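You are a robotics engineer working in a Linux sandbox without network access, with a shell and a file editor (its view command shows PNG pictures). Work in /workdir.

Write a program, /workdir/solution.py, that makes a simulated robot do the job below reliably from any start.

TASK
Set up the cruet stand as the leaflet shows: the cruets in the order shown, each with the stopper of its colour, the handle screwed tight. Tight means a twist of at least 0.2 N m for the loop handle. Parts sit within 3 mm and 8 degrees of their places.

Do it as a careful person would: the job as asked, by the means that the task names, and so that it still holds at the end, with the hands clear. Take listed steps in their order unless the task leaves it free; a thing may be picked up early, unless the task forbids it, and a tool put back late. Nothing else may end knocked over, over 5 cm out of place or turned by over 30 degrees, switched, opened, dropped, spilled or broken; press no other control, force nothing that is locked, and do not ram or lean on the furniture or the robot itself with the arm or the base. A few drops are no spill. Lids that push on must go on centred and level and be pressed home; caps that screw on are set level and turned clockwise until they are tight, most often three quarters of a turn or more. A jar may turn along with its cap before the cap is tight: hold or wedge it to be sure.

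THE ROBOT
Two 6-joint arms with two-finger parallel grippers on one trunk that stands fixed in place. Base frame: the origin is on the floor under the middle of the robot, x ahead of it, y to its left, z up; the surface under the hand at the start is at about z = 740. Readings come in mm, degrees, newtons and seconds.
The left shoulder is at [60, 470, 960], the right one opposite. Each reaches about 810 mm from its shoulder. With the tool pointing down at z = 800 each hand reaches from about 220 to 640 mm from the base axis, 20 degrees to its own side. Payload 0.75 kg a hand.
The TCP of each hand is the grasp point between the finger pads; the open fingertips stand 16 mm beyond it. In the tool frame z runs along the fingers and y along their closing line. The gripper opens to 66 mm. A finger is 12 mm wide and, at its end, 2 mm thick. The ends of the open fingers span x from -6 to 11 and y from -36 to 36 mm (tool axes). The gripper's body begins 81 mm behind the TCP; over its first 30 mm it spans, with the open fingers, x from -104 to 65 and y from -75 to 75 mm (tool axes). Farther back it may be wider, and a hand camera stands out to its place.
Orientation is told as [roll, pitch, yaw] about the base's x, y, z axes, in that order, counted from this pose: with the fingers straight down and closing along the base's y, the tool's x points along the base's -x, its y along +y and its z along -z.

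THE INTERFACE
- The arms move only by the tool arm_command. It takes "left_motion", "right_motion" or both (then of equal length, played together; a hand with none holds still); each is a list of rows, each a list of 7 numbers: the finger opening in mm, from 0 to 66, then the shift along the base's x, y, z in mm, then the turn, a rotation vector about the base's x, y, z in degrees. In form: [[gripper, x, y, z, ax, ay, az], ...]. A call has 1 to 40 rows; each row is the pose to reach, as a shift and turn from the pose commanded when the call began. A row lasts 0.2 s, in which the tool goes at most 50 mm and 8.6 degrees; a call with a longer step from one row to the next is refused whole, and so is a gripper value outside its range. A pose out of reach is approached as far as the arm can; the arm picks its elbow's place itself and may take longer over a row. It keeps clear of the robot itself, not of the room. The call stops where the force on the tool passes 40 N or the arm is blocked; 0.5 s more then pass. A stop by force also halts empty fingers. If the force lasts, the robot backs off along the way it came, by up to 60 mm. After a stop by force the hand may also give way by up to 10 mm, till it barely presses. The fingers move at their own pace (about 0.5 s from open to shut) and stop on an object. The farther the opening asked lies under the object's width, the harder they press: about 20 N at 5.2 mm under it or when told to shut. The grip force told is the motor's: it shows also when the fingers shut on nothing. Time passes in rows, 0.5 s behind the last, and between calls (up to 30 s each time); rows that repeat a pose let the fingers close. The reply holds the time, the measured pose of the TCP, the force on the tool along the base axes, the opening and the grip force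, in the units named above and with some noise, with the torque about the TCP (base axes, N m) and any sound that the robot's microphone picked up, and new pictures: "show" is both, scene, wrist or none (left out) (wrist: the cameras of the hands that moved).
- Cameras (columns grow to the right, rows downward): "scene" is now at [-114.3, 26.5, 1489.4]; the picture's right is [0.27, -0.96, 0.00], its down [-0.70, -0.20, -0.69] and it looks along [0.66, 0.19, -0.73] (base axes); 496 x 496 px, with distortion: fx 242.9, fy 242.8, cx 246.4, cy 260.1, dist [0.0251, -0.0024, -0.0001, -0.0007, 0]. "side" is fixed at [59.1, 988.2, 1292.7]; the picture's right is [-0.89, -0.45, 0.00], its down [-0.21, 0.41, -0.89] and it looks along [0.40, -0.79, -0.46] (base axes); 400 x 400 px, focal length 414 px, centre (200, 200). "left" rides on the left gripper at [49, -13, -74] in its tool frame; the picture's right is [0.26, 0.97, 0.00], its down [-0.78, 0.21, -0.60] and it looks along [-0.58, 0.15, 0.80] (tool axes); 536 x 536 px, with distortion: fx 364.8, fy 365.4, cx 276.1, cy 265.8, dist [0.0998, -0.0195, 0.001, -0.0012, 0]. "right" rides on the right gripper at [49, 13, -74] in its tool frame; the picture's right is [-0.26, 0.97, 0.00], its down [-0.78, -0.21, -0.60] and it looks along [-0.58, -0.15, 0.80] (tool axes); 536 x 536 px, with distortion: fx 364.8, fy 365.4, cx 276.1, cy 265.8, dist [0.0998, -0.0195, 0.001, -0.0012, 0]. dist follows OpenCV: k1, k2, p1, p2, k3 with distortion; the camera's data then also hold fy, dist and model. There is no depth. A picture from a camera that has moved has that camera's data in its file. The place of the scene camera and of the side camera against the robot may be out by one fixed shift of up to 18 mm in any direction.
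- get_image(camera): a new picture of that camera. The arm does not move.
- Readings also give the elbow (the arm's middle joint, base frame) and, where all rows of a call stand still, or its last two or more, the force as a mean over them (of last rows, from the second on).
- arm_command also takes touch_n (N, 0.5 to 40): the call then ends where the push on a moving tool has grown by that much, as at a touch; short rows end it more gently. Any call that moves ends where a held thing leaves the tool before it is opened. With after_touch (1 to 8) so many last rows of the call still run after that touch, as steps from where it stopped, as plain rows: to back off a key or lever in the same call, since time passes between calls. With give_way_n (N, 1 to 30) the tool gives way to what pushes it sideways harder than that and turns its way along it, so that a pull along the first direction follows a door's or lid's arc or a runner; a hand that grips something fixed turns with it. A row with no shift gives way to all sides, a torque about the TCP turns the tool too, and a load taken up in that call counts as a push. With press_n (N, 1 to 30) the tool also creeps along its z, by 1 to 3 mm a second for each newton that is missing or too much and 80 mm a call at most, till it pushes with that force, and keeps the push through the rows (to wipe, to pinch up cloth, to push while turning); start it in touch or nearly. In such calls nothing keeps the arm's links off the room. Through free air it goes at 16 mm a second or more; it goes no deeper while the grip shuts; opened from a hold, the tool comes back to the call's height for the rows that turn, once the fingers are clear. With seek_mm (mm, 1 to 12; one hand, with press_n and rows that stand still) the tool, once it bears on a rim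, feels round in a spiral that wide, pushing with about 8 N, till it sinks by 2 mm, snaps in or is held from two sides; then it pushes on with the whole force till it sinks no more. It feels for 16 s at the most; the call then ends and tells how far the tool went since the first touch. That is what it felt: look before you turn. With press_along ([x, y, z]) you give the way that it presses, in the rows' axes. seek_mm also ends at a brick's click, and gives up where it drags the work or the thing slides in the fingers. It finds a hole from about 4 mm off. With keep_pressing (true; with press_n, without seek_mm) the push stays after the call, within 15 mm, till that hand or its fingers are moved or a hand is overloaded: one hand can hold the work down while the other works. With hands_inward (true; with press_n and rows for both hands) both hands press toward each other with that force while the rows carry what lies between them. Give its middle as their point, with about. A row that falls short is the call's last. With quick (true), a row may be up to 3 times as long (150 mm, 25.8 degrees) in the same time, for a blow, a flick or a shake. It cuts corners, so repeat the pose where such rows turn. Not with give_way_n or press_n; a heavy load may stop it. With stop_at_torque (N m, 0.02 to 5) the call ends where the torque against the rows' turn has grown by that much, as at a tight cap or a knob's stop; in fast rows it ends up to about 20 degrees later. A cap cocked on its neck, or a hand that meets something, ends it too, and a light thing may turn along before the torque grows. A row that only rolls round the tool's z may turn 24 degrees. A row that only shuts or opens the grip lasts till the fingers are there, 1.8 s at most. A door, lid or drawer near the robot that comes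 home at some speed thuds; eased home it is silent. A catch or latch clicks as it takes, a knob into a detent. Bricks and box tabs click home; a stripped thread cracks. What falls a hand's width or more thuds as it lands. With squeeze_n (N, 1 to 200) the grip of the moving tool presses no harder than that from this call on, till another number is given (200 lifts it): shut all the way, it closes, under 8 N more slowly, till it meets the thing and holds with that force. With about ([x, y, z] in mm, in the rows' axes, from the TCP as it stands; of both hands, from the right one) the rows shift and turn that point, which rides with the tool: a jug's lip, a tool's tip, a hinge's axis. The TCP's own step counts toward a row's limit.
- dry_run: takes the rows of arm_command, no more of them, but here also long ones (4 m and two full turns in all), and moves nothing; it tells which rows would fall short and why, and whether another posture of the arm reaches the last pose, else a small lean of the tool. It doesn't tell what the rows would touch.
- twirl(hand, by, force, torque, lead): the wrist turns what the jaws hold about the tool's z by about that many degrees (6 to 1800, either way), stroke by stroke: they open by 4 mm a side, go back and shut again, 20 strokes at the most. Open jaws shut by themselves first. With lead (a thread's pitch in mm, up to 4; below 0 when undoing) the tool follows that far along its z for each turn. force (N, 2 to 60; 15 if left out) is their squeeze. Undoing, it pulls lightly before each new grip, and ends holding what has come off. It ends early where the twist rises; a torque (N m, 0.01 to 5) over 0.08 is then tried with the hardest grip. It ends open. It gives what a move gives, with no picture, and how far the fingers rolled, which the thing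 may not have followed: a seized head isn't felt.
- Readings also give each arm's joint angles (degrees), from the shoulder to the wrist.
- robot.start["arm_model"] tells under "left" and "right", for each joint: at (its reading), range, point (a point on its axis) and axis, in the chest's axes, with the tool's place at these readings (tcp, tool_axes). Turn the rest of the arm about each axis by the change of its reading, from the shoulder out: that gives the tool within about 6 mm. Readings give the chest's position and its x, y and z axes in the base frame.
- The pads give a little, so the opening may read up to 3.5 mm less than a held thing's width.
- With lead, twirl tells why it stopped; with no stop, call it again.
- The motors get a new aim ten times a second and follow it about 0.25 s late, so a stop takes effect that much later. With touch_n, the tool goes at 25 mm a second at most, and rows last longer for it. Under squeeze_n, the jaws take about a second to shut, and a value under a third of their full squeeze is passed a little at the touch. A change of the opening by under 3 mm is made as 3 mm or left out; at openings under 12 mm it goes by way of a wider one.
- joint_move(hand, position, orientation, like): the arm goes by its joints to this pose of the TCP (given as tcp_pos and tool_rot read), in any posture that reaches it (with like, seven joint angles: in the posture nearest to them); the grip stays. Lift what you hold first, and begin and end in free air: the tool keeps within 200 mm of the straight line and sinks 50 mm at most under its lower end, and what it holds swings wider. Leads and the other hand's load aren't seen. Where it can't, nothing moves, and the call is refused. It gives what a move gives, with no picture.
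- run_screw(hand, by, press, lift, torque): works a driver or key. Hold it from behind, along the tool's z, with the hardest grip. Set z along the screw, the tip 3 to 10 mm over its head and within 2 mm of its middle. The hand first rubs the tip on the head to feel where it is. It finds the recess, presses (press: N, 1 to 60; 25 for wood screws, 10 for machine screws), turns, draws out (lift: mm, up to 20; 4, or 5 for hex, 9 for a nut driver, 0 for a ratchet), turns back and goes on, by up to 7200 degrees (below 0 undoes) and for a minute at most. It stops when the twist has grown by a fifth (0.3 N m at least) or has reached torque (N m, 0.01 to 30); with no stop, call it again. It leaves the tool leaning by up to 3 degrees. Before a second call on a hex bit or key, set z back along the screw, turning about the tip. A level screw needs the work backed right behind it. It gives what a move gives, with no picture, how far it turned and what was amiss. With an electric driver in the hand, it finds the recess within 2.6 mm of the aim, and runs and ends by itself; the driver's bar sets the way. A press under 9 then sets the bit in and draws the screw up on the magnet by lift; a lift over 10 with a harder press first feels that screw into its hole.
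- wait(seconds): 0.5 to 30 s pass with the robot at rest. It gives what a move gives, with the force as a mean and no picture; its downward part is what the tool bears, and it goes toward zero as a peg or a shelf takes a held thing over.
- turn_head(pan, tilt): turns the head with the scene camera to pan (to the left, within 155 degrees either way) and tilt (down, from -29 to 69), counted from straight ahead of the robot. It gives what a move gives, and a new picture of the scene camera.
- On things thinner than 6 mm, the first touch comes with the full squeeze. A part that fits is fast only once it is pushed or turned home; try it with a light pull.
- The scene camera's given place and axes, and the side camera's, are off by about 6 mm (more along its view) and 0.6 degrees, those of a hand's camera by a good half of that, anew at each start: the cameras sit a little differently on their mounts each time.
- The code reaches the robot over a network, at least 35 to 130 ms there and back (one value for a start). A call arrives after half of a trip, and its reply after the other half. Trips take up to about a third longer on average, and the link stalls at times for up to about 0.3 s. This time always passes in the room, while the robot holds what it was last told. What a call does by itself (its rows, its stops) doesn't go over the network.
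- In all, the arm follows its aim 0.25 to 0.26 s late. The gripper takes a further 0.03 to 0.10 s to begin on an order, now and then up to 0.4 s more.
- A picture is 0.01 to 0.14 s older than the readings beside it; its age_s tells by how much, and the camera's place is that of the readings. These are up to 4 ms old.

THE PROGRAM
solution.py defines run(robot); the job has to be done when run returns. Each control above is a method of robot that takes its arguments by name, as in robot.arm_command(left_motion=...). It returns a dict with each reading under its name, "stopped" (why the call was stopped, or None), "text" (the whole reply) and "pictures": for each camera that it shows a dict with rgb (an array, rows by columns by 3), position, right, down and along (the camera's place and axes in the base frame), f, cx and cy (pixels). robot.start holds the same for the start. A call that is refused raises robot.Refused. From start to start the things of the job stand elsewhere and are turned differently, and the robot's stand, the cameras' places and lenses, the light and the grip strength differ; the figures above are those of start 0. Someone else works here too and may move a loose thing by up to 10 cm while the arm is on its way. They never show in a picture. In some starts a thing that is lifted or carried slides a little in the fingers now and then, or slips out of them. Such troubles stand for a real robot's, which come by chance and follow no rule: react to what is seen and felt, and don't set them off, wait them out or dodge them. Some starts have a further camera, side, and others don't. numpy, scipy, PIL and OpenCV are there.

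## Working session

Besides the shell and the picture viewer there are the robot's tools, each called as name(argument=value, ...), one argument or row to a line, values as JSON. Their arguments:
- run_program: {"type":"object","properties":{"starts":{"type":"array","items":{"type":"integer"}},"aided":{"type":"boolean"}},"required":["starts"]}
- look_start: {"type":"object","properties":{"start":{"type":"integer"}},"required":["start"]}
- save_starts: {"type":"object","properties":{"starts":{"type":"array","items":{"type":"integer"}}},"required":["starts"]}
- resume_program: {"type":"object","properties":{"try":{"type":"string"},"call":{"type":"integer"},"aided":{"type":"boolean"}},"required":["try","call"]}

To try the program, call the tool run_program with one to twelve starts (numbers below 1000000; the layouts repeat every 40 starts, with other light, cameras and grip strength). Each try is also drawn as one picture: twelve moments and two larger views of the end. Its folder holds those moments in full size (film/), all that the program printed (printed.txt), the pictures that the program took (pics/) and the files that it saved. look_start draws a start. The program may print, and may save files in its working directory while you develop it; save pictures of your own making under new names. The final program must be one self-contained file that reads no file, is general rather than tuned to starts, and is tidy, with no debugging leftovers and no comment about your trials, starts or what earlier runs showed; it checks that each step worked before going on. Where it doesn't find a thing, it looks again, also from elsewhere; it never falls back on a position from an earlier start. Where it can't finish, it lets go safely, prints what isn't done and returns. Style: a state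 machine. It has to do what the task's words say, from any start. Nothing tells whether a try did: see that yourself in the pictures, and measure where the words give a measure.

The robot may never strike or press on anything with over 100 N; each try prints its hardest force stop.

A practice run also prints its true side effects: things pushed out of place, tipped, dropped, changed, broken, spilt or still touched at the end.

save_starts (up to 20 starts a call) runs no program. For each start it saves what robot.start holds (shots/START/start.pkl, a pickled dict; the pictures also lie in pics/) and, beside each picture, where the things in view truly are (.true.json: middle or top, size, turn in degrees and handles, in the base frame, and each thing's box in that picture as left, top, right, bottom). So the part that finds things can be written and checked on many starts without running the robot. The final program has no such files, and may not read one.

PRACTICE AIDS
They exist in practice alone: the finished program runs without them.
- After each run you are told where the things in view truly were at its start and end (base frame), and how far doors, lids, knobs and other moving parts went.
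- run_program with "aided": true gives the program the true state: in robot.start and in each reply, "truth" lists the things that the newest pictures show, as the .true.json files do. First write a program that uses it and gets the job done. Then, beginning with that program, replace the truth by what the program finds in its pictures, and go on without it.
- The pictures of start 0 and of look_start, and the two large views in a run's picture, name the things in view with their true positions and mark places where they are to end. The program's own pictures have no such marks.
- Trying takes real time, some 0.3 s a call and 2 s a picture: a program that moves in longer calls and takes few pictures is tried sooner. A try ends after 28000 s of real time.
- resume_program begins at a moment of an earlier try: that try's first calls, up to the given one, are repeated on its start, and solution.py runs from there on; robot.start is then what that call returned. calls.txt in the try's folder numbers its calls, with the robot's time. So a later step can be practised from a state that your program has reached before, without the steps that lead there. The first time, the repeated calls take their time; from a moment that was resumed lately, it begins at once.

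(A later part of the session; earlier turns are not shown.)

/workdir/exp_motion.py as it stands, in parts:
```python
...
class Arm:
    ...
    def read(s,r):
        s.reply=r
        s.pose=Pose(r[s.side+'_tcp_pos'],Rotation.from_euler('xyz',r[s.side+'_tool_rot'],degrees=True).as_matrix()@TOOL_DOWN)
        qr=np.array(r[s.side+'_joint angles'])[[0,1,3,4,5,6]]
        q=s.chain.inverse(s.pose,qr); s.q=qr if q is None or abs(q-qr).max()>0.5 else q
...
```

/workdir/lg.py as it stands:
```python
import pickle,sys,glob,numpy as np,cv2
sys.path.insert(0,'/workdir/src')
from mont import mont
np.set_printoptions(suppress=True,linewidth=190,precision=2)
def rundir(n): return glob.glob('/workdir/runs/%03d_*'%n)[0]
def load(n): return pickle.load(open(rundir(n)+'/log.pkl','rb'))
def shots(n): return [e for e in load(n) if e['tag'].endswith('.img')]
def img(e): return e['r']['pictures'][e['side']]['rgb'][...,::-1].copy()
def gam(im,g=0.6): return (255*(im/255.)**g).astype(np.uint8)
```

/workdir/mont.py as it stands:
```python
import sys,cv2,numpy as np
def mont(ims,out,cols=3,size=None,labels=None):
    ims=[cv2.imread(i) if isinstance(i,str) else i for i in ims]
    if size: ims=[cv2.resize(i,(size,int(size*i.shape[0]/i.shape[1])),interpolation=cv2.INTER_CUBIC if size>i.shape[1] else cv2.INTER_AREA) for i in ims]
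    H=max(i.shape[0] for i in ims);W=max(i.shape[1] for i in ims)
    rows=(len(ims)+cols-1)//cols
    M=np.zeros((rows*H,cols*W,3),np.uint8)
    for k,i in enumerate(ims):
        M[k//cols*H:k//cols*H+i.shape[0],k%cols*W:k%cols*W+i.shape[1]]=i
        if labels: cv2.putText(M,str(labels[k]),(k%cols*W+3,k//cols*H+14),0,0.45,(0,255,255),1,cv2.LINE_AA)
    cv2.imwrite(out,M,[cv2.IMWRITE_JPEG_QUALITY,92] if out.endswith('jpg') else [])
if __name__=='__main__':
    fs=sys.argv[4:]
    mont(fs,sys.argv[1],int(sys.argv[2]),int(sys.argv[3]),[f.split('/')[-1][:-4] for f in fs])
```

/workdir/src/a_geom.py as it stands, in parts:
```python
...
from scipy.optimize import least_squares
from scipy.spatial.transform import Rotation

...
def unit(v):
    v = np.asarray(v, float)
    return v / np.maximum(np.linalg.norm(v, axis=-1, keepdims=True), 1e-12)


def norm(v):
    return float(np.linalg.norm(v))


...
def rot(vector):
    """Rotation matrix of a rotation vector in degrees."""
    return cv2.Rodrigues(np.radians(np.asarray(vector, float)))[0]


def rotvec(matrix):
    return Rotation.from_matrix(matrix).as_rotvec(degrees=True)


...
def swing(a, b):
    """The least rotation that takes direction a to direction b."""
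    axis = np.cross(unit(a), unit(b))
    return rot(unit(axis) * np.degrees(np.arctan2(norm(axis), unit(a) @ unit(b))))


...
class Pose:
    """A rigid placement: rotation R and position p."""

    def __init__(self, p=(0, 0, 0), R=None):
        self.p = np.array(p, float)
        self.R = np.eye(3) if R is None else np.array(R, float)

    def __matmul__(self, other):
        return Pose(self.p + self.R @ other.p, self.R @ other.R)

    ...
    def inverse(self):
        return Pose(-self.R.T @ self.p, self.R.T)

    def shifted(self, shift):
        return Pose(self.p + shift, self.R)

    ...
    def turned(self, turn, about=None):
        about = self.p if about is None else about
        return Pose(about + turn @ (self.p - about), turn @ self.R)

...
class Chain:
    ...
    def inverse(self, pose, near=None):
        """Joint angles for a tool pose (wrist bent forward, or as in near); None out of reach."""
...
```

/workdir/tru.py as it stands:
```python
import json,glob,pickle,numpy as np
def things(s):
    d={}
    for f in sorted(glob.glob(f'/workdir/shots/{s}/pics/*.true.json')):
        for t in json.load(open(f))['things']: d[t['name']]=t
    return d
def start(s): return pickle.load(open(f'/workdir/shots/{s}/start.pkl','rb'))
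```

View /workdir/v/a.jpg

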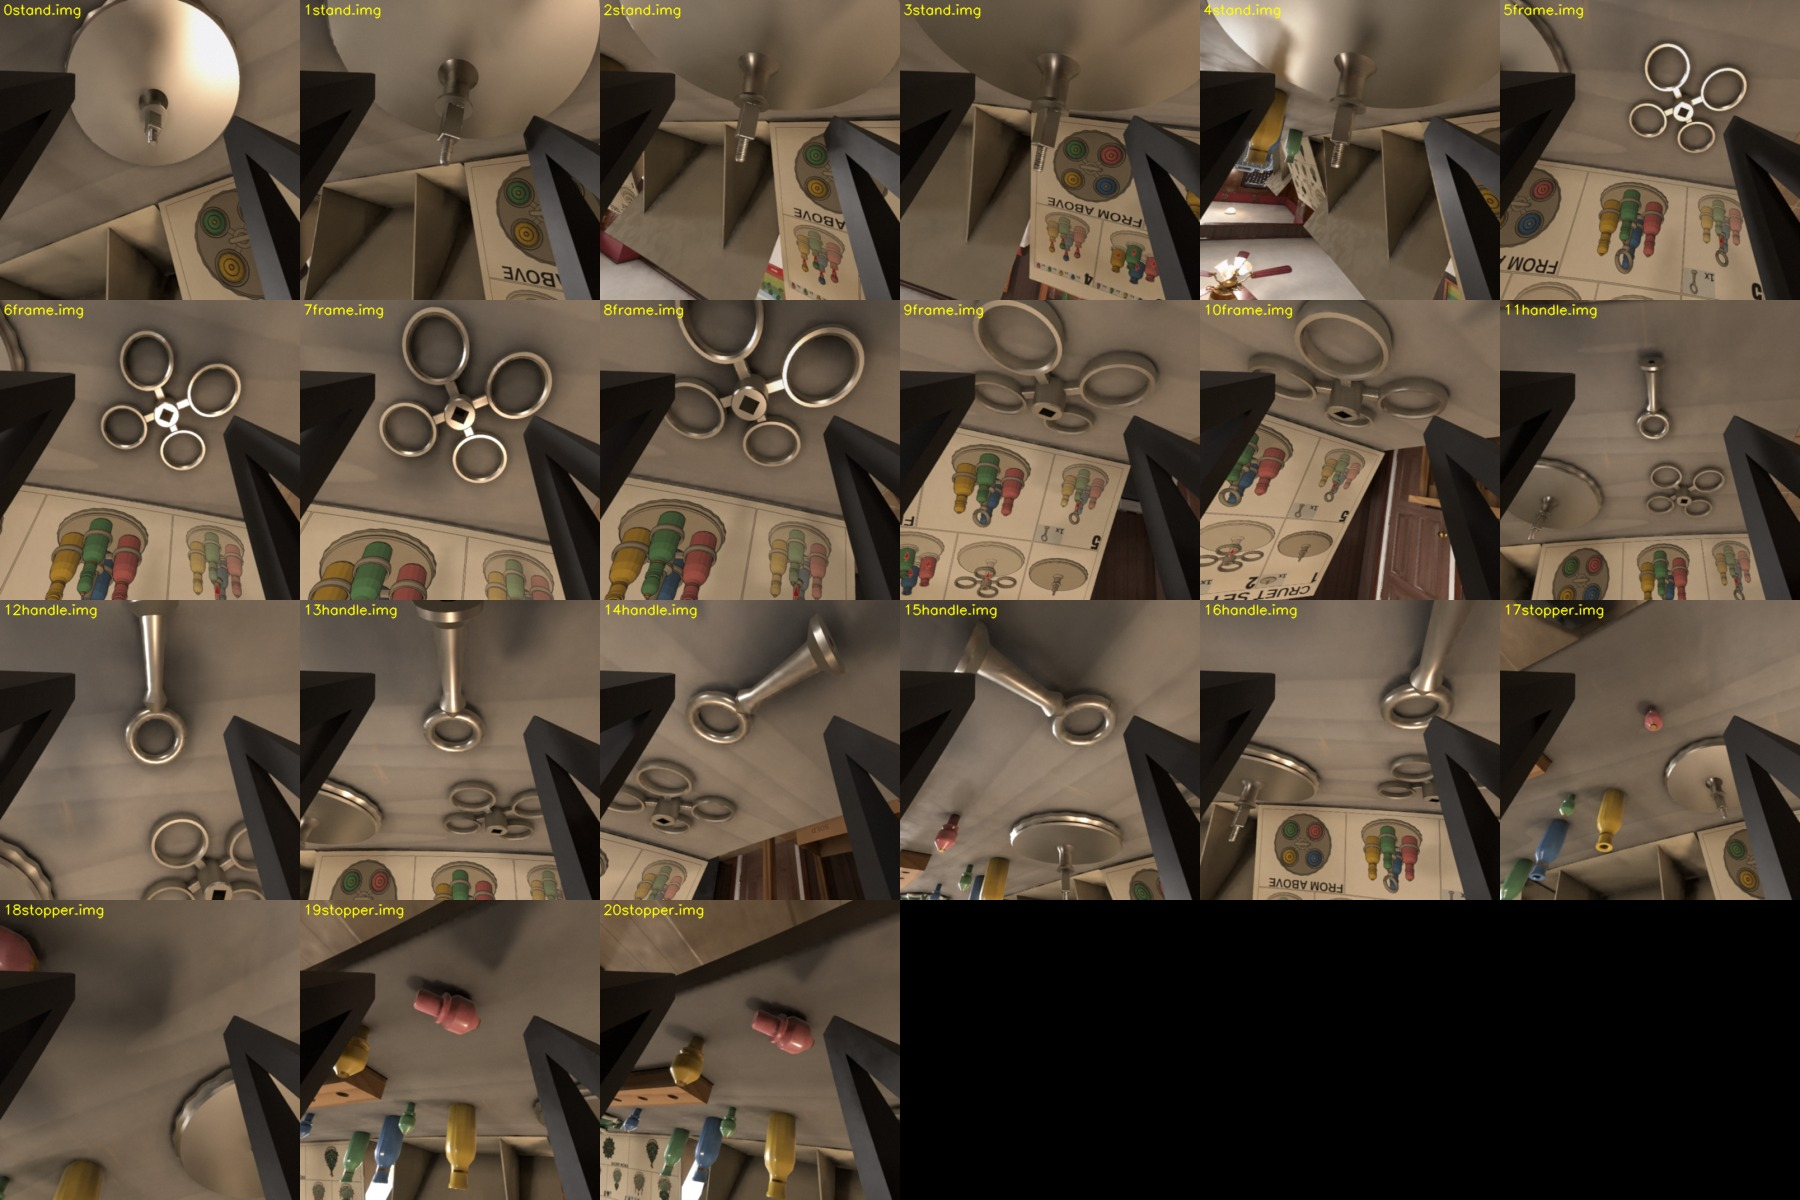

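```bash
cd /workdir; python3 -c "
from lg import *
S=shots(8)
def crop(i,x,y,r):
    im=cv2.getRectSubPix(img(S[i]),(2*r,2*r),(x*536/300,y*536/300)).astype(float); lo,hi=np.percentile(im,[0.5,99]); im=np.clip((im-lo)/(hi-lo),0,1)**.8*255
    return cv2.resize(im.astype(np.uint8),(500,500),interpolation=cv2.INTER_CUBIC)
mont([crop(2,150,112,120),crop(1,155,112,110),crop(0,153,118,70),crop(10,140,70,130),crop(8,150,100,90),crop(14,190,75,140),crop(19,148,110,75),crop(19,160,250,90),crop(13,40,210,90)],'v/a.jpg',3)
"
```

```text
(no output)
```

View /workdir/v/a.jpg

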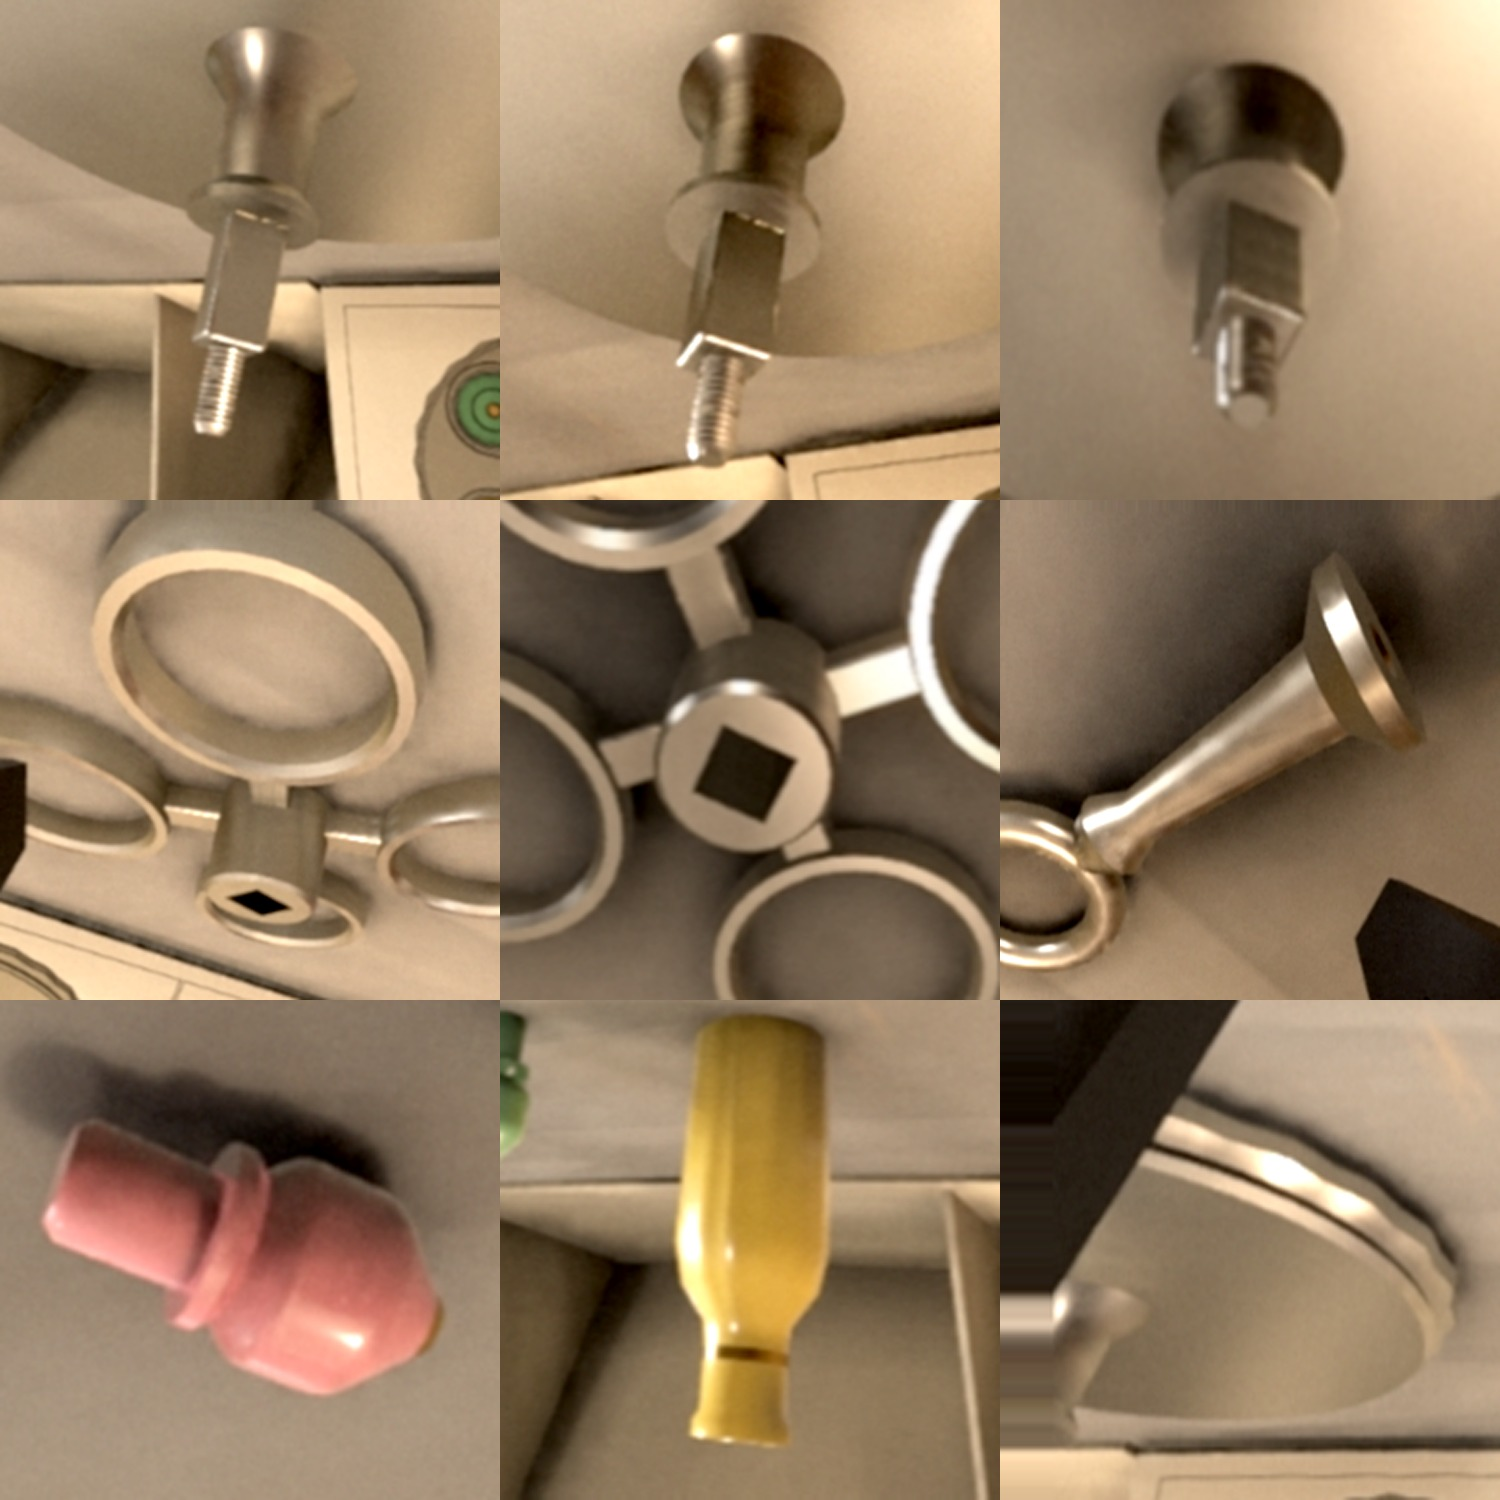

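```bash
cd /workdir; cat > src/b_solids.py <<'E'


# ---------------------------------------------------------------- solids and their edges

class Lathe:
    """A solid of revolution. The profile (radius, height) runs anticlockwise; creases are its drawn corners."""

    CELL = 0.25

    def __init__(self, profile, creases=(), place=None, spacing=2.5):
        self.profile = np.array(profile, float)
        self.place = place or Pose()
        r, z = self.profile.T
        self.low, self.size = z.min(), np.array([r.max(), np.ptp(z)])
        self.centre = self.place([0, 0, self.low + self.size[1] / 2])
        self.reach = float(np.hypot(self.size[0], self.size[1] / 2))
        self.section = np.zeros((self.size[::-1] / self.CELL + 3).astype(int), np.uint8)
        outline = (self.profile - [0, self.low]) / self.CELL + [0, 1]
        cv2.fillPoly(self.section, [np.round(outline * 16).astype(np.int32)], 1, shift=4)
        self.section = cv2.erode(self.section, np.ones((3, 3), np.uint8)).astype(bool)
        step = np.roll(self.profile, -1, 0) - self.profile
        corners = [(k, a) for k in range(len(r)) if r[k] > 0
                   for a in np.linspace(0, 2 * np.pi, int(2 * np.pi * r[k] / spacing) + 4, endpoint=False)]
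        counts = np.maximum(np.round(np.linalg.norm(step, axis=1) / spacing), 1).astype(int)
        sides = [(k, (i + 0.5) / n, s) for k, n in enumerate(counts) if r[k] + np.roll(r, -1)[k] > 0
                 for i in range(n) for s in (-1, 1)]
        self.corner, self.corner_angle = np.array([c[0] for c in corners]), np.array([c[1] for c in corners])
        self.side, self.side_share, self.side_sign = (np.array(column) for column in zip(*sides))
        self.crease = np.isin(self.corner, list(creases))

    def edges(self, eye):
        """Points, tangents and outward normals of the edges; which are outline, and which are drawn at all."""
        eye = self.place.inverse()(eye)
        distance, bearing = max(np.hypot(eye[0], eye[1]), 1e-6), np.arctan2(eye[1], eye[0])
        step = np.roll(self.profile, -1, 0) - self.profile
        normal = unit(step[:, ::-1] * [1, -1])

        def spun(rz, angle):
            return np.c_[rz[:, 0] * np.cos(angle), rz[:, 0] * np.sin(angle), rz[:, 1]]

        k, angle = self.corner, self.corner_angle
        points = spun(self.profile[k], angle)
        before, after = spun(normal[k - 1], angle), spun(normal[k], angle)
        front_before, front_after = ((before * (eye - points)).sum(1) > 0), ((after * (eye - points)).sum(1) > 0)
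        convex = (normal[k - 1] * step[k]).sum(1) < 0
        outline = (front_before != front_after) & convex
        drawn = outline | (self.crease & front_before & front_after)
        rims = points, np.c_[-np.sin(angle), np.cos(angle), 0 * angle], unit(before + after), outline, drawn

        k = self.side
        rz = self.profile[k] + step[k] * self.side_share[:, None]
        slope = normal[k, 1] / np.where(abs(normal[k, 0]) < 1e-9, 1e-9, normal[k, 0])
        cosine = (rz[:, 0] - slope * (eye[2] - rz[:, 1])) / distance
        angle = bearing + self.side_sign * np.arccos(np.clip(cosine, -1, 1))
        drawn = (abs(cosine) < 1) & (normal[k, 0] > 0)
        limbs = spun(rz, angle), spun(unit(step[k]), angle), spun(normal[k], angle), drawn, drawn

        points, tangents, normals, outline, drawn = (np.concatenate(pair) for pair in zip(rims, limbs))
        return self.place(points), tangents @ self.place.R.T, normals @ self.place.R.T, outline, drawn

    def hides(self, eye, points):
        hidden = np.zeros(len(points), bool)
        length = np.linalg.norm(points - eye, axis=1)
        rays = (points - eye) / length[:, None]
        middle = rays @ (self.centre - eye)
        half = np.sqrt(np.maximum(self.reach ** 2 - norm(self.centre - eye) ** 2 + middle ** 2, 0))
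        first, last = middle - half, np.minimum(middle + half, length - 0.3)
        near = (half > 0) & (last > first)
        if near.any():
            depth = first[near, None] + (last - first)[near, None] * np.linspace(0, 1, 32)
            local = self.place.inverse()(eye) + (rays[near] @ self.place.R)[:, None] * depth[..., None]
            rows = np.clip((local[..., 2] - self.low) / self.CELL + 1.5, 0, self.section.shape[0] - 1).astype(int)
            columns = np.minimum(np.hypot(local[..., 0], local[..., 1]) / self.CELL + 0.5, self.section.shape[1] - 1)
            hidden[near] = self.section[rows, columns.astype(int)].any(1)
        return hidden


class Wire:
    """Straight edges, each from one point to another."""

    def __init__(self, segments, spacing=1.5):
        self.segments = np.array(segments, float)
        counts = np.linalg.norm(self.segments[:, 1] - self.segments[:, 0], axis=1) // spacing + 1
        self.index = np.repeat(np.arange(len(counts)), counts.astype(int))
        self.share = np.concatenate([(np.arange(n) + 0.5) / n for n in counts])[:, None]

    def edges(self, eye):
        a, b = self.segments[self.index, 0], self.segments[self.index, 1]
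        drawn = np.ones(len(a), bool)
        return a + self.share * (b - a), unit(b - a), np.zeros_like(a), ~drawn, drawn

    def hides(self, eye, points):
        return np.zeros(len(points), bool)


class Convex(Wire):
    """The convex hull of some corners, with the given straight edges."""

    def __init__(self, corners, segments=None, spacing=1.5):
        super().__init__([corners[:2]] if segments is None else segments, spacing)
        self.planes = ConvexHull(corners).equations

    def hides(self, eye, points):
        start = self.planes[:, :3] @ eye + self.planes[:, 3] + 0.15
        rate = (points - eye) @ self.planes[:, :3].T
        cross = -start / np.where(abs(rate) < 1e-9, 1e-9, rate)
        return np.where(rate < 0, cross, 0).max(1) < np.where(rate >= 0, cross, 1).min(1)


class Shape:
    """A rigid thing made of solids. A round one looks the same however it is turned about its z."""

    def __init__(self, solids, middle, is_round=False):
        self.solids, self.middle, self.is_round = solids, np.array([0.0, 0.0, middle]), is_round

    def edges(self, eye):
        return [np.concatenate(column) for column in zip(*(solid.edges(eye) for solid in self.solids))]

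    def hides(self, eye, points):
        return np.any([solid.hides(eye, points) for solid in self.solids], axis=0)


def square(side, height):
    return np.array([[x * side / 2, y * side / 2, height] for x, y in ((1, 1), (-1, 1), (-1, -1), (1, -1))])


def loop_of(corners):
    return list(zip(corners, np.roll(corners, -1, 0)))
E
sed -i 's/^from scipy.spatial.transform import Rotation/from scipy.spatial import ConvexHull\nfrom scipy.spatial.transform import Rotation/' src/a_geom.py
cat > view0.py <<'E'
class View:
    def __init__(self, picture, pose=None):
        self.rgb = picture["rgb"]
        given = np.array([picture["right"], picture["down"], picture["along"]], float).T
        u,_,vt=np.linalg.svd(given)
        self.pose = pose or Pose(picture["position"], u@vt)
        self.focal = np.array([picture["f"], picture.get("fy", picture["f"])])
        self.centre = np.array([picture["cx"], picture["cy"]])
        self.dist = np.array(picture.get("dist", np.zeros(5)), float)
        self.smooth = cv2.GaussianBlur(self.rgb.astype(np.float32), (0, 0), 0.7)
        self._maps=None
    def project(self, points):
        local = (np.asarray(points,float) - self.pose.p) @ self.pose.R
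        depth=np.maximum(local[..., 2],1e-3)
        x, y = np.clip(local[..., 0] / depth,-1.6,1.6), np.clip(local[..., 1] / depth,-1.6,1.6)
        k1, k2, p1, p2, _ = self.dist
        r2 = x * x + y * y
        gain = 1 + k1 * r2 + k2 * r2 * r2
        return np.stack([x * gain + 2 * p1 * x * y + p2 * (r2 + 2 * x * x), y * gain + p1 * (r2 + 2 * y * y) + 2 * p2 * x * y], -1) * self.focal + self.centre
    def ray(self, pixels):
        K=np.array([[self.focal[0],0,self.centre[0]],[0,self.focal[1],self.centre[1]],[0,0,1]])
        xy=cv2.undistortPoints(np.array(pixels,float).reshape(-1,1,2),K,self.dist)[:,0]
        return unit(np.c_[xy,np.ones(len(xy))]@self.pose.R.T)
    def sample(self,px,im=None):
        im=self.smooth if im is None else im
        px=np.asarray(px,np.float32); sh=px.shape[:-1]; px=px.reshape(sh[0],-1,2)
        return cv2.remap(im,px,None,cv2.INTER_LINEAR,borderMode=cv2.BORDER_REPLICATE).reshape(*sh,-1)
    def maps(self):
        if self._maps is None:
            s=cv2.GaussianBlur(self.smooth,(0,0),0.8)
            gx,gy=cv2.Sobel(s,-1,1,0)/8,cv2.Sobel(s,-1,0,1)/8
            xx,xy,yy=(gx*gx).mean(2),(gx*gy).mean(2),(gy*gy).mean(2)
            g0=3*np.sqrt(np.percentile(xx+yy,25))+.3
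            out=[]
            for b in range(8):
                c,s_=np.cos(b*np.pi/8),np.sin(b*np.pi/8)
                a=np.sqrt(np.maximum(c*c*xx+2*c*s_*xy+s_*s_*yy,0)); t=np.sqrt(np.maximum(xx+yy-a*a,0))
                out.append(cv2.GaussianBlur(((a-t)/(np.hypot(a,t)+g0)).astype(np.float32),(0,0),1.0))
            self._maps=np.array(out); self.g0=g0
        return self._maps
    def contour(self,shape,pose,others=()):
        eye=pose.inverse()(self.pose.p)
        P,T,N,sil,ok=shape.edges(eye); idx=np.flatnonzero(ok)
        px=self.project(pose(P[idx])); idx=idx[((px>3)&(px<self.rgb.shape[0]-4)).all(1)]
        idx=idx[~shape.hides(eye,P[idx])]
        for s,p in others:
            idx=idx[~s.hides(p.inverse()(self.pose.p),p.inverse()(pose(P[idx])))]
        W=pose(P[idx]); px=self.project(W); t=self.project(pose(P[idx]+.1*T[idx]))-px
        n=unit(t[:,::-1]*[1,-1]); n*=np.where(((self.project(pose(P[idx]+.1*N[idx]))-px)*n).sum(1)<0,-1,1)[:,None]
        return idx,W,px,n,sil[idx]
    def peaks(self,px,n,L):
        self.maps()
        t=np.arange(-L-1.5,L+1.6,.5); tang=n[:,::-1]*[1,-1]
        prof=np.mean([self.sample(px[:,None]+a*tang[:,None]+t[None,:,None]*n[:,None]) for a in(-1.2,0,1.2)],0)
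        g=np.sqrt(((prof[:,2:]-prof[:,:-2])**2).mean(2)); g=ndimage.convolve1d(g,[.25,.5,.25],axis=1)
        a,b,c=g[:,:-2],g[:,1:-1],g[:,2:]
        pk=(b>a)&(b>=c); pos=t[2:-2]+.25*np.clip((a-c)/np.minimum(a-2*b+c,-1e-6),-1,1)
        return pos,pk*b*b/(b*b+self.g0**2)*np.sqrt(b/(b.max(1,keepdims=True)+1e-6))
    def slide(self,shape,pose,R,others=()):
        idx,W,px,n,sil=self.contour(shape,pose,others)
        M=np.pad(self.maps(),((0,0),(R,R),(R,R))); b=np.round(np.arctan2(n[:,1],n[:,0])/np.pi*8).astype(int)%8; q=np.round(px).astype(int)
        S=np.zeros((2*R+1,2*R+1),np.float32)
        for (x,y),k in zip(q,b): S+=M[k,y:y+2*R+1,x:x+2*R+1]
        y,x=np.unravel_index(S.argmax(),S.shape)
        c=W.mean(0); u=self.project(c); r0=self.ray(u)[0]; r1=self.ray(u+[x-R,y-R])[0]
        return pose.turned(swing(r0,r1),self.pose.p),S.max()/max(len(px),1)
    def fit(self,shape,pose,sp=(20,20,5),sr=(3,3,30),others=(),Ls=(8,4,2.5)):
        p0=pose; W0=np.diag(1/np.r_[sp,sr]**2)
        for L in Ls:
            idx,W,px,n,sil=self.contour(shape,pose,others); pos,w=self.peaks(px,n,L); c=pose(shape.middle)
            J=np.stack([((self.project(W+.1*e)-px)*n).sum(1)*10 for e in np.eye(3)],1)
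            J=np.c_[J,np.cross(W-c,J)*np.pi/180]
            d0=np.r_[c-p0(shape.middle),rotvec(pose.R@p0.R.T)]; d=np.zeros(6)
            for sg in np.geomspace(L/2,max(L/6,.6),8):
                a=w*np.exp(-.5*((pos-(J@d)[:,None])/sg)**2); tot=a.sum(1); u=tot/(tot+.15); m=(a*pos).sum(1)/(tot+1e-9)
                H=(J.T*u)@J/4; d=np.linalg.solve(H+W0,(J.T*u)@m/4-W0@d0)
            pose=pose.turned(rot(d[3:]),c).shifted(d[:3])
        self.last=dict(idx=idx,target=px+n*m[:,None],n=n,u=u,H=H)
        return pose,u.mean()
    def draw(self,im,shape,pose,others=(),col=(0,255,0),scale=1,org=(0,0)):
        idx,W,px,n,sil=self.contour(shape,pose,others)
        for p,s in zip(px,sil): cv2.circle(im,tuple(np.round(((p-org+.5)*scale-.5)*4).astype(int)),3,col if s else (0,200,255),-1,cv2.LINE_AA,2)
    def crop(self,items,size=500,margin=15,others=()):
        px=np.concatenate([self.contour(s,p)[2] for s,p in items]); c=(px.min(0)+px.max(0))/2; r=np.ptp(px,axis=0).max()/2+margin
        sc=size/(2*r); org=c-r; M=np.array([[sc,0,(-org[0]+.5)*sc-.5],[0,sc,(-org[1]+.5)*sc-.5]])
        im=cv2.warpAffine(self.rgb[...,::-1].copy(),M,(size,size),flags=cv2.INTER_CUBIC).astype(float); hi=np.percentile(im,99); im=(np.clip(im/hi,0,1)**.8*255).astype(np.uint8)
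        for s,p in items: self.draw(im,s,p,[o for o in list(items)+list(others) if o[1] is not p],scale=sc,org=org)
        return im
E
cat > shapes0.py <<'E'
exec(open('/workdir/src/a_geom.py').read());exec(open('/workdir/src/b_solids.py').read());exec(open('/workdir/view0.py').read())
from lg import *
from tru import *
def mk_stand(R=72,h=12,rc=12,rs=7,hc=20,hk=40,rk=11,ht=42,sq=10,hs=64,rt=3,top=77):
    c=np.r_[square(sq,ht),square(sq,hs)]
    return Shape([Lathe([(0,0),(R,0.),(R,h),(0,h)],[2],spacing=4),Lathe([(0,h),(rc,h),(rs,hc),(rs,hk-1),(rk,hk),(rk,ht),(0,ht)],[1,5],spacing=2),
       Convex(c,loop_of(c[:4])+loop_of(c[4:])+list(zip(c[:4],c[4:]))),Lathe([(0,hs),(rt,hs),(rt,top-.6),(rt-.6,top),(0,top)],[],spacing=1.5)],40)
def mk_frame(c=32,ro=24.5,ri=20,rt=21,h=8,rh=11,H=22,sq=10.8,z0=0):
    S=[Lathe([(ri,z0),(ro,z0),(ro,h),(rt,h),(ri,h-1.5)],[2,3],Pose([x*c,y*c,0]),spacing=3) for x in(1,-1) for y in(1,-1)]
    return Shape(S+[Lathe([(0,0),(rh,0),(rh,H-.6),(rh-.6,H),(0,H)],[3],spacing=2),Wire(loop_of(square(sq,H+.01)))],10)
def mk_stopper(r0=5,r1=5.8,z1=1,r2=5.8,z2=13,r3=9,z3=15.5,r4=7,z4=17,r5=10.5,z5=27,r6=3,z6=37,top=38):
    return Shape([Lathe([(0,0),(r0,0),(r1,z1),(r2,z2),(r3,z2),(r3,z3),(r4,z4),(r5,z5),(r6,z6),(r6-.5,top),(0,top)],[],spacing=1.2)],20,True)
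def mk_cruet(r0=16,r1=18,z1=2,r2=18.5,z2=52,r3=16,z3=62,r4=9.5,z4=70,r5=10,z5=84,r6=11.5,z6=87,rb=6.5,top=90):
    return Shape([Lathe([(0,0),(r0,0),(r1,z1),(r2,z2),(r3,z3),(r4,z4),(r5,z5),(r6,z6),(r6,top),(rb,top),(rb,70),(0,70)],[8,9],spacing=2)],50,True)
def mk_handle(rf=14,hf=3.5,r1=8,h1=8,r2=5,h2=55,r3=7,h3=62,R=16,rt=4,zc=81):
    a=np.arange(16)*np.pi/8
    return Shape([Lathe([(3,0),(rf,0),(rf,hf),(r1,h1),(r2,h2),(r3,h3),(0,h3+3),(0,12),(3,12)],[0,1,2],spacing=2),
       Lathe(np.c_[R+rt*np.cos(a),rt*np.sin(a)],[],Pose([0,0,zc],rot([90,0,0])),spacing=2)],50)
def tpose(t):
    R=rot([0,0,t['yaw']]); return Pose([*t['centre'][:2],t['foot_top_z'][0]],R)
def truth_of(n,e):
    for x in load(n)[::-1]: pass
def view(e): return View(e['r']['pictures'][e['side']])
E
cat > t1.py <<'E'
from shapes0 import *
S=shots(8);T=things(12);ims=[]
for nm,mk,ids in(('cruet stand',mk_stand,[0,1,2]),('ring frame',mk_frame,[6,8,9]),('yellow cruet',mk_cruet,[17,19,20])):
    sh=mk()
    for i in ids:
        v=view(S[i]);p=tpose(T[nm]); p,s=v.slide(sh,p,40); p,q=v.fit(sh,p,sr=(5,5,10))
        print(nm,i,s,q,p.p-tpose(T[nm]).p,rotvec(p.R@tpose(T[nm]).R.T)); ims.append(v.crop([(sh,p)]))
mont(ims,'v/a.jpg',3)
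E
time python3 t1.py
```

```text
cruet stand 0 0.19675674 0.48750903138904533 [-5.41  1.68 -2.47] [ 0.8   3.43 -0.24]
cruet stand 1 0.13796322 0.4502751029047547 [-7.6   0.51 -0.75] [-0.65  2.45 -0.92]
cruet stand 2 0.15185603 0.4295770465335576 [-5.83 -2.82 -3.11] [-1.1  -0.22 -3.04]
ring frame 6 0.5003524 0.43354383042989997 [-5.39  1.62  5.64] [ 2.16 -1.69 -0.19]
ring frame 8 0.33615977 0.3697733060654634 [-4.42 -0.78  1.3 ] [ 2.31 -1.84  1.11]
ring frame 9 0.28950047 0.3704374290372894 [-2.9  -4.06 -2.67] [ 0.43  0.36 -0.29]
yellow cruet 17 0.53802526 0.6809385951800904 [-10.34   1.95  10.92] [ 0.45  0.74 -0.79]
yellow cruet 19 0.45052806 0.6904980003069139 [-4.44 -4.48  7.97] [-0.36 -0.71 -1.12]
yellow cruet 20 0.41291022 0.7372296305893078 [-14.07   0.71   7.82] [-0.9  -0.41 -0.82]
real	0m1.531s
user	0m1.410s
sys	0m0.210s
```

View /workdir/v/a.jpg

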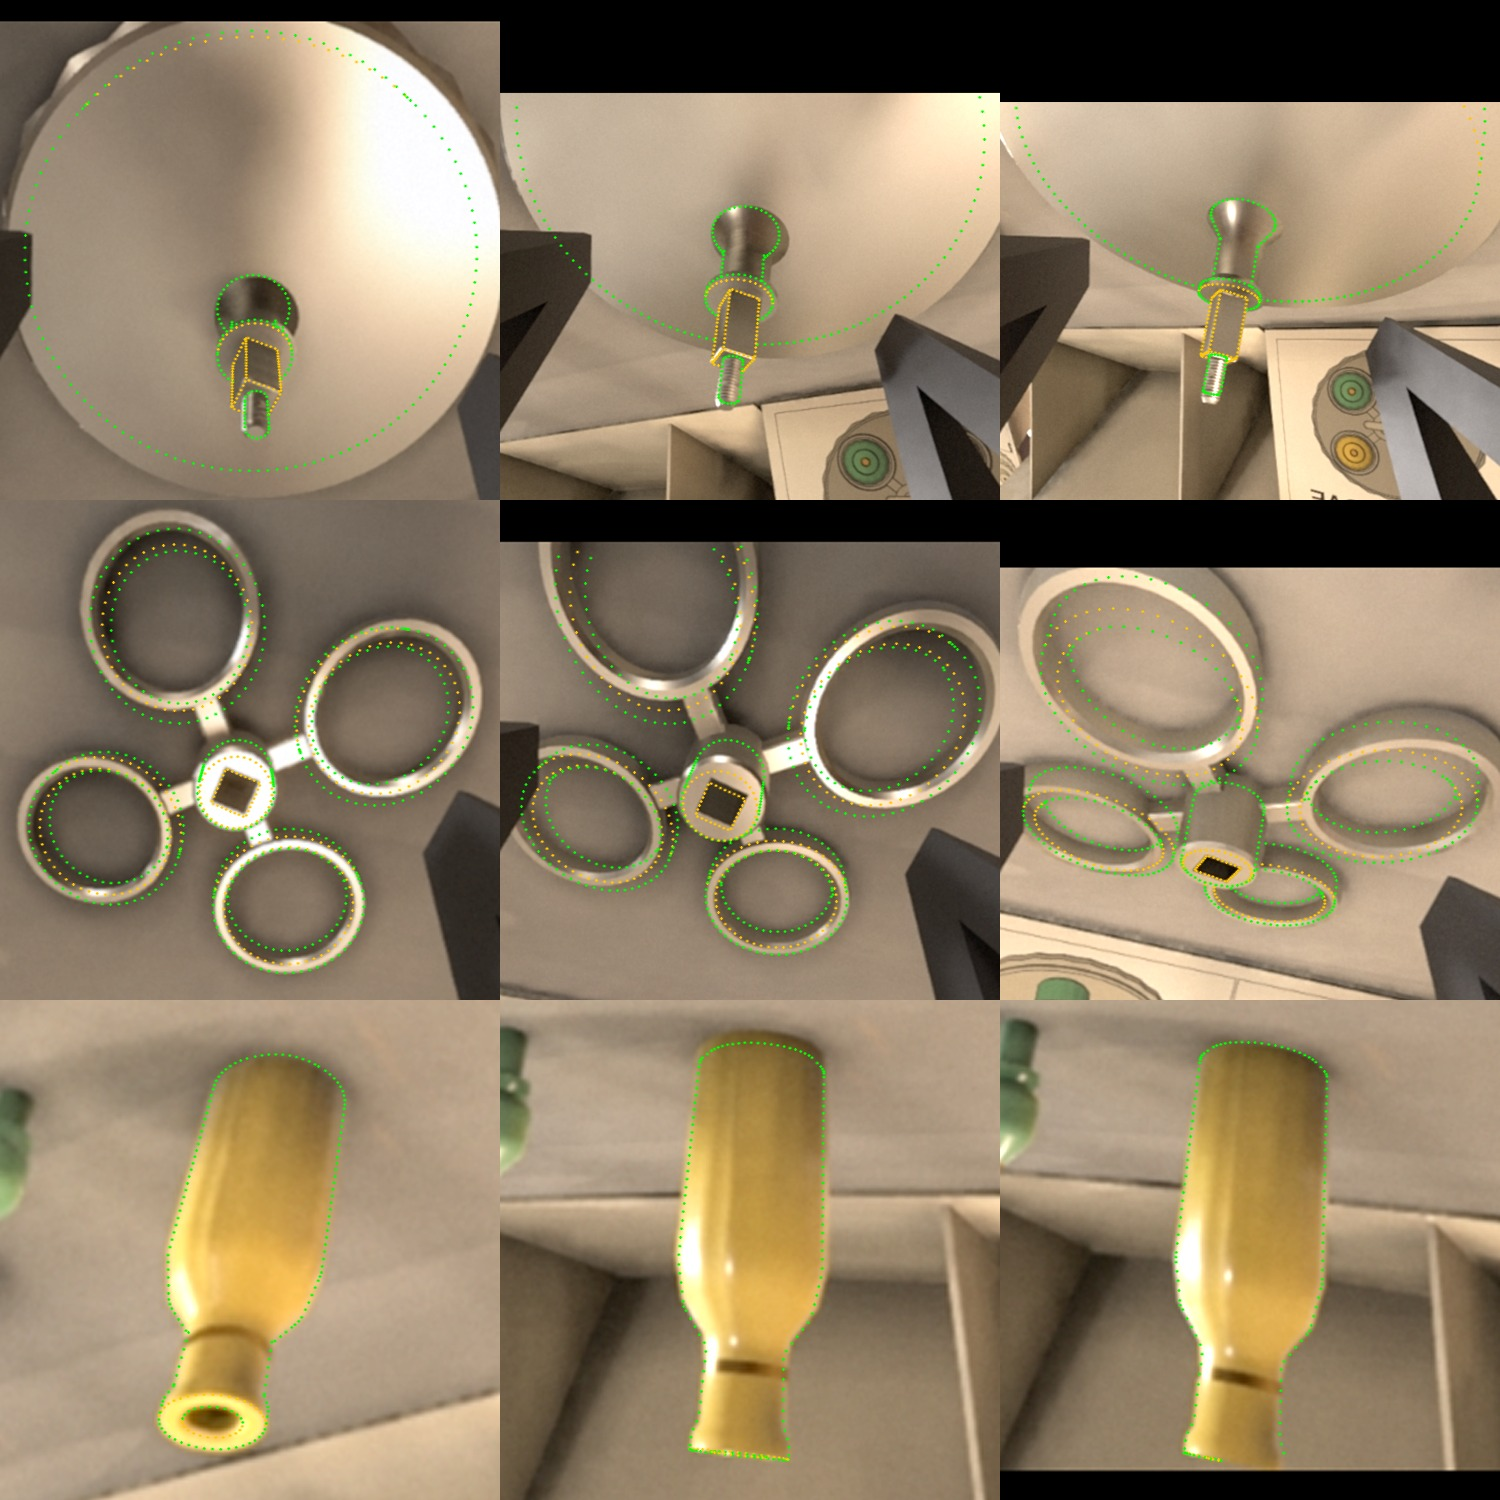

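```bash
cd /workdir; cat > shapefit.py <<'E'
from shapes0 import *
import inspect
def morph(mk,par,base):
    s=mk(**par)
    for a,b in zip(s.solids,base.solids):
        for k in('corner','corner_angle','side','side_share','side_sign','crease','index','share'):
            if hasattr(b,k): setattr(a,k,getattr(b,k))
    return s
def shapefit(mk,items,par=None,fixed=(),Ls=(14,10,8,6,5,4,3,3,2.5,2.5),sp=5,sr=4,ss=3):
    """items: [view, prior pose, pose, others]"""
    p={k:v.default for k,v in inspect.signature(mk).parameters.items()}; p.update(par or {}); names=[k for k in p if k not in fixed]; pin=dict(p); m=len(names); V=len(items)
    for L in Ls:
        base=mk(**p); alts=[morph(mk,{**p,k:p[k]+.1},base) for k in names]; data=[]
        for v,p0,pose,oth in items:
            idx,W,px,n,sil=v.contour(base,pose,oth); pos,w=v.peaks(px,n,L); c=pose(base.middle); eye=pose.inverse()(v.pose.p)
            J=np.stack([((v.project(W+.1*e)-px)*n).sum(1)*10 for e in np.eye(3)],1); J=np.c_[J,np.cross(W-c,J)*np.pi/180]
            K=np.stack([np.clip(((v.project(pose(a.edges(eye)[0][idx]))-px)*n).sum(1)*10,-12,12) for a in alts],1)
            data.append((J,K,pos,w,c,np.r_[c-p0(base.middle),rotvec(pose.R@p0.R.T)]))
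        d=np.zeros(m+6*V); W0=np.r_[np.ones(m)/ss**2,np.tile(np.r_[[1/sp**2]*3,[1/sr**2]*3],V)]; d0=np.r_[[p[k]-pin[k] for k in names],np.concatenate([x[5] for x in data])]
        for sg in np.geomspace(L/2,max(L/5,.6),8):
            H=np.diag(W0); b=-W0*d0; us=[]
            for i,(J,K,pos,w,c,_) in enumerate(data):
                ii=np.r_[np.arange(m),m+6*i+np.arange(6)]; A=np.c_[K,J]
                a=w*np.exp(-.5*((pos-(A@d[ii])[:,None])/sg)**2); tot=a.sum(1); u=tot/(tot+.15); t=(a*pos).sum(1)/(tot+1e-9)
                H[np.ix_(ii,ii)]+=(A.T*u)@A/2; b[ii]+=(A.T*u)@t/2; us.append(u.mean())
            d=np.linalg.solve(H,b)
        for k,x in zip(names,d): p[k]+=x
        for i,it in enumerate(items): it[2]=it[2].turned(rot(d[m+6*i+3:m+6*i+6]),data[i][4]).shifted(d[m+6*i:m+6*i+3])
    sd=np.sqrt(np.diag(np.linalg.inv(H)))[:m]
    print(', '.join('%s=%.2f'%(k,p[k]) for k in p)); print('sd',sd.round(1)); print('q',np.round(us,2))
    return p
E
cat > t1.py <<'E'
from shapefit import *
S=shots(8);T=things(12);T0=things(0)
S0=[dict(side='left',r=r) for n,k,r in pickle.load(open('runs/003_start0/log.pkl','rb')) if 'left' in r.get('pictures',{})]
ims=[]
def items(sh,lst):
    out=[]
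    for e,t in lst:
        v=view(e);p0=tpose(t);p,s=v.slide(sh,p0,35);out.append([v,p0,p,[]])
    return out
def show(sh,its,ids):
    for i,(v,p0,p,o) in enumerate(its):
        print(i,p(sh.middle)-p0(sh.middle),rotvec(p.R@p0.R.T))
        if i in ids: ims.append(v.crop([(sh,p)]))
if __name__=='__main__':
  par=dict(R=73,rc=12,h=12,hk=38,ht=40,hs=62,sq=9.5)
  its=items(mk_stand(**par),[(S[i],T['cruet stand']) for i in(0,1,2,3,4,15,16,17)]+[(S0[i],T0['cruet stand']) for i in(1,2,3,4)])
  p=shapefit(mk_stand,its,par,fixed=['top'],Ls=(20,16,14,10,8,6,5,4,3,3,2.5,2.5));show(mk_stand(**p),its,[0,2,11])
  par=dict(c=33.5,ro=23,ri=19.5,rt=20)
  its=items(mk_frame(**par),[(S[i],T['ring frame']) for i in(5,6,7,8,9,10,11,13)]+[(S0[i],T0['ring frame']) for i in(5,6,7)])
  p=shapefit(mk_frame,its,par,fixed=['H']);show(mk_frame(**p),its,[1,3,4])
  mont(ims,'v/a.jpg',3)
E
time python3 t1.py
```

```text
Traceback (most recent call last):
  File "/workdir/t1.py", line 17, in <module>
    p=shapefit(mk_stand,its,par,fixed=['top'],Ls=(20,16,14,10,8,6,5,4,3,3,2.5,2.5));show(mk_stand(**p),its,[0,2,11])
  File "/workdir/shapefit.py", line 15, in shapefit
    idx,W,px,n,sil=v.contour(base,pose,oth); pos,w=v.peaks(px,n,L); c=pose(base.middle); eye=pose.inverse()(v.pose.p)
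                                                   ~~~~~~~^^^^^^^^
  File "<string>", line 54, in peaks
  File "<string>", line 26, in sample
ValueError: cannot reshape array of size 0 into shape (0,newaxis,2)

real	0m1.804s
user	0m1.714s
sys	0m0.273s
```

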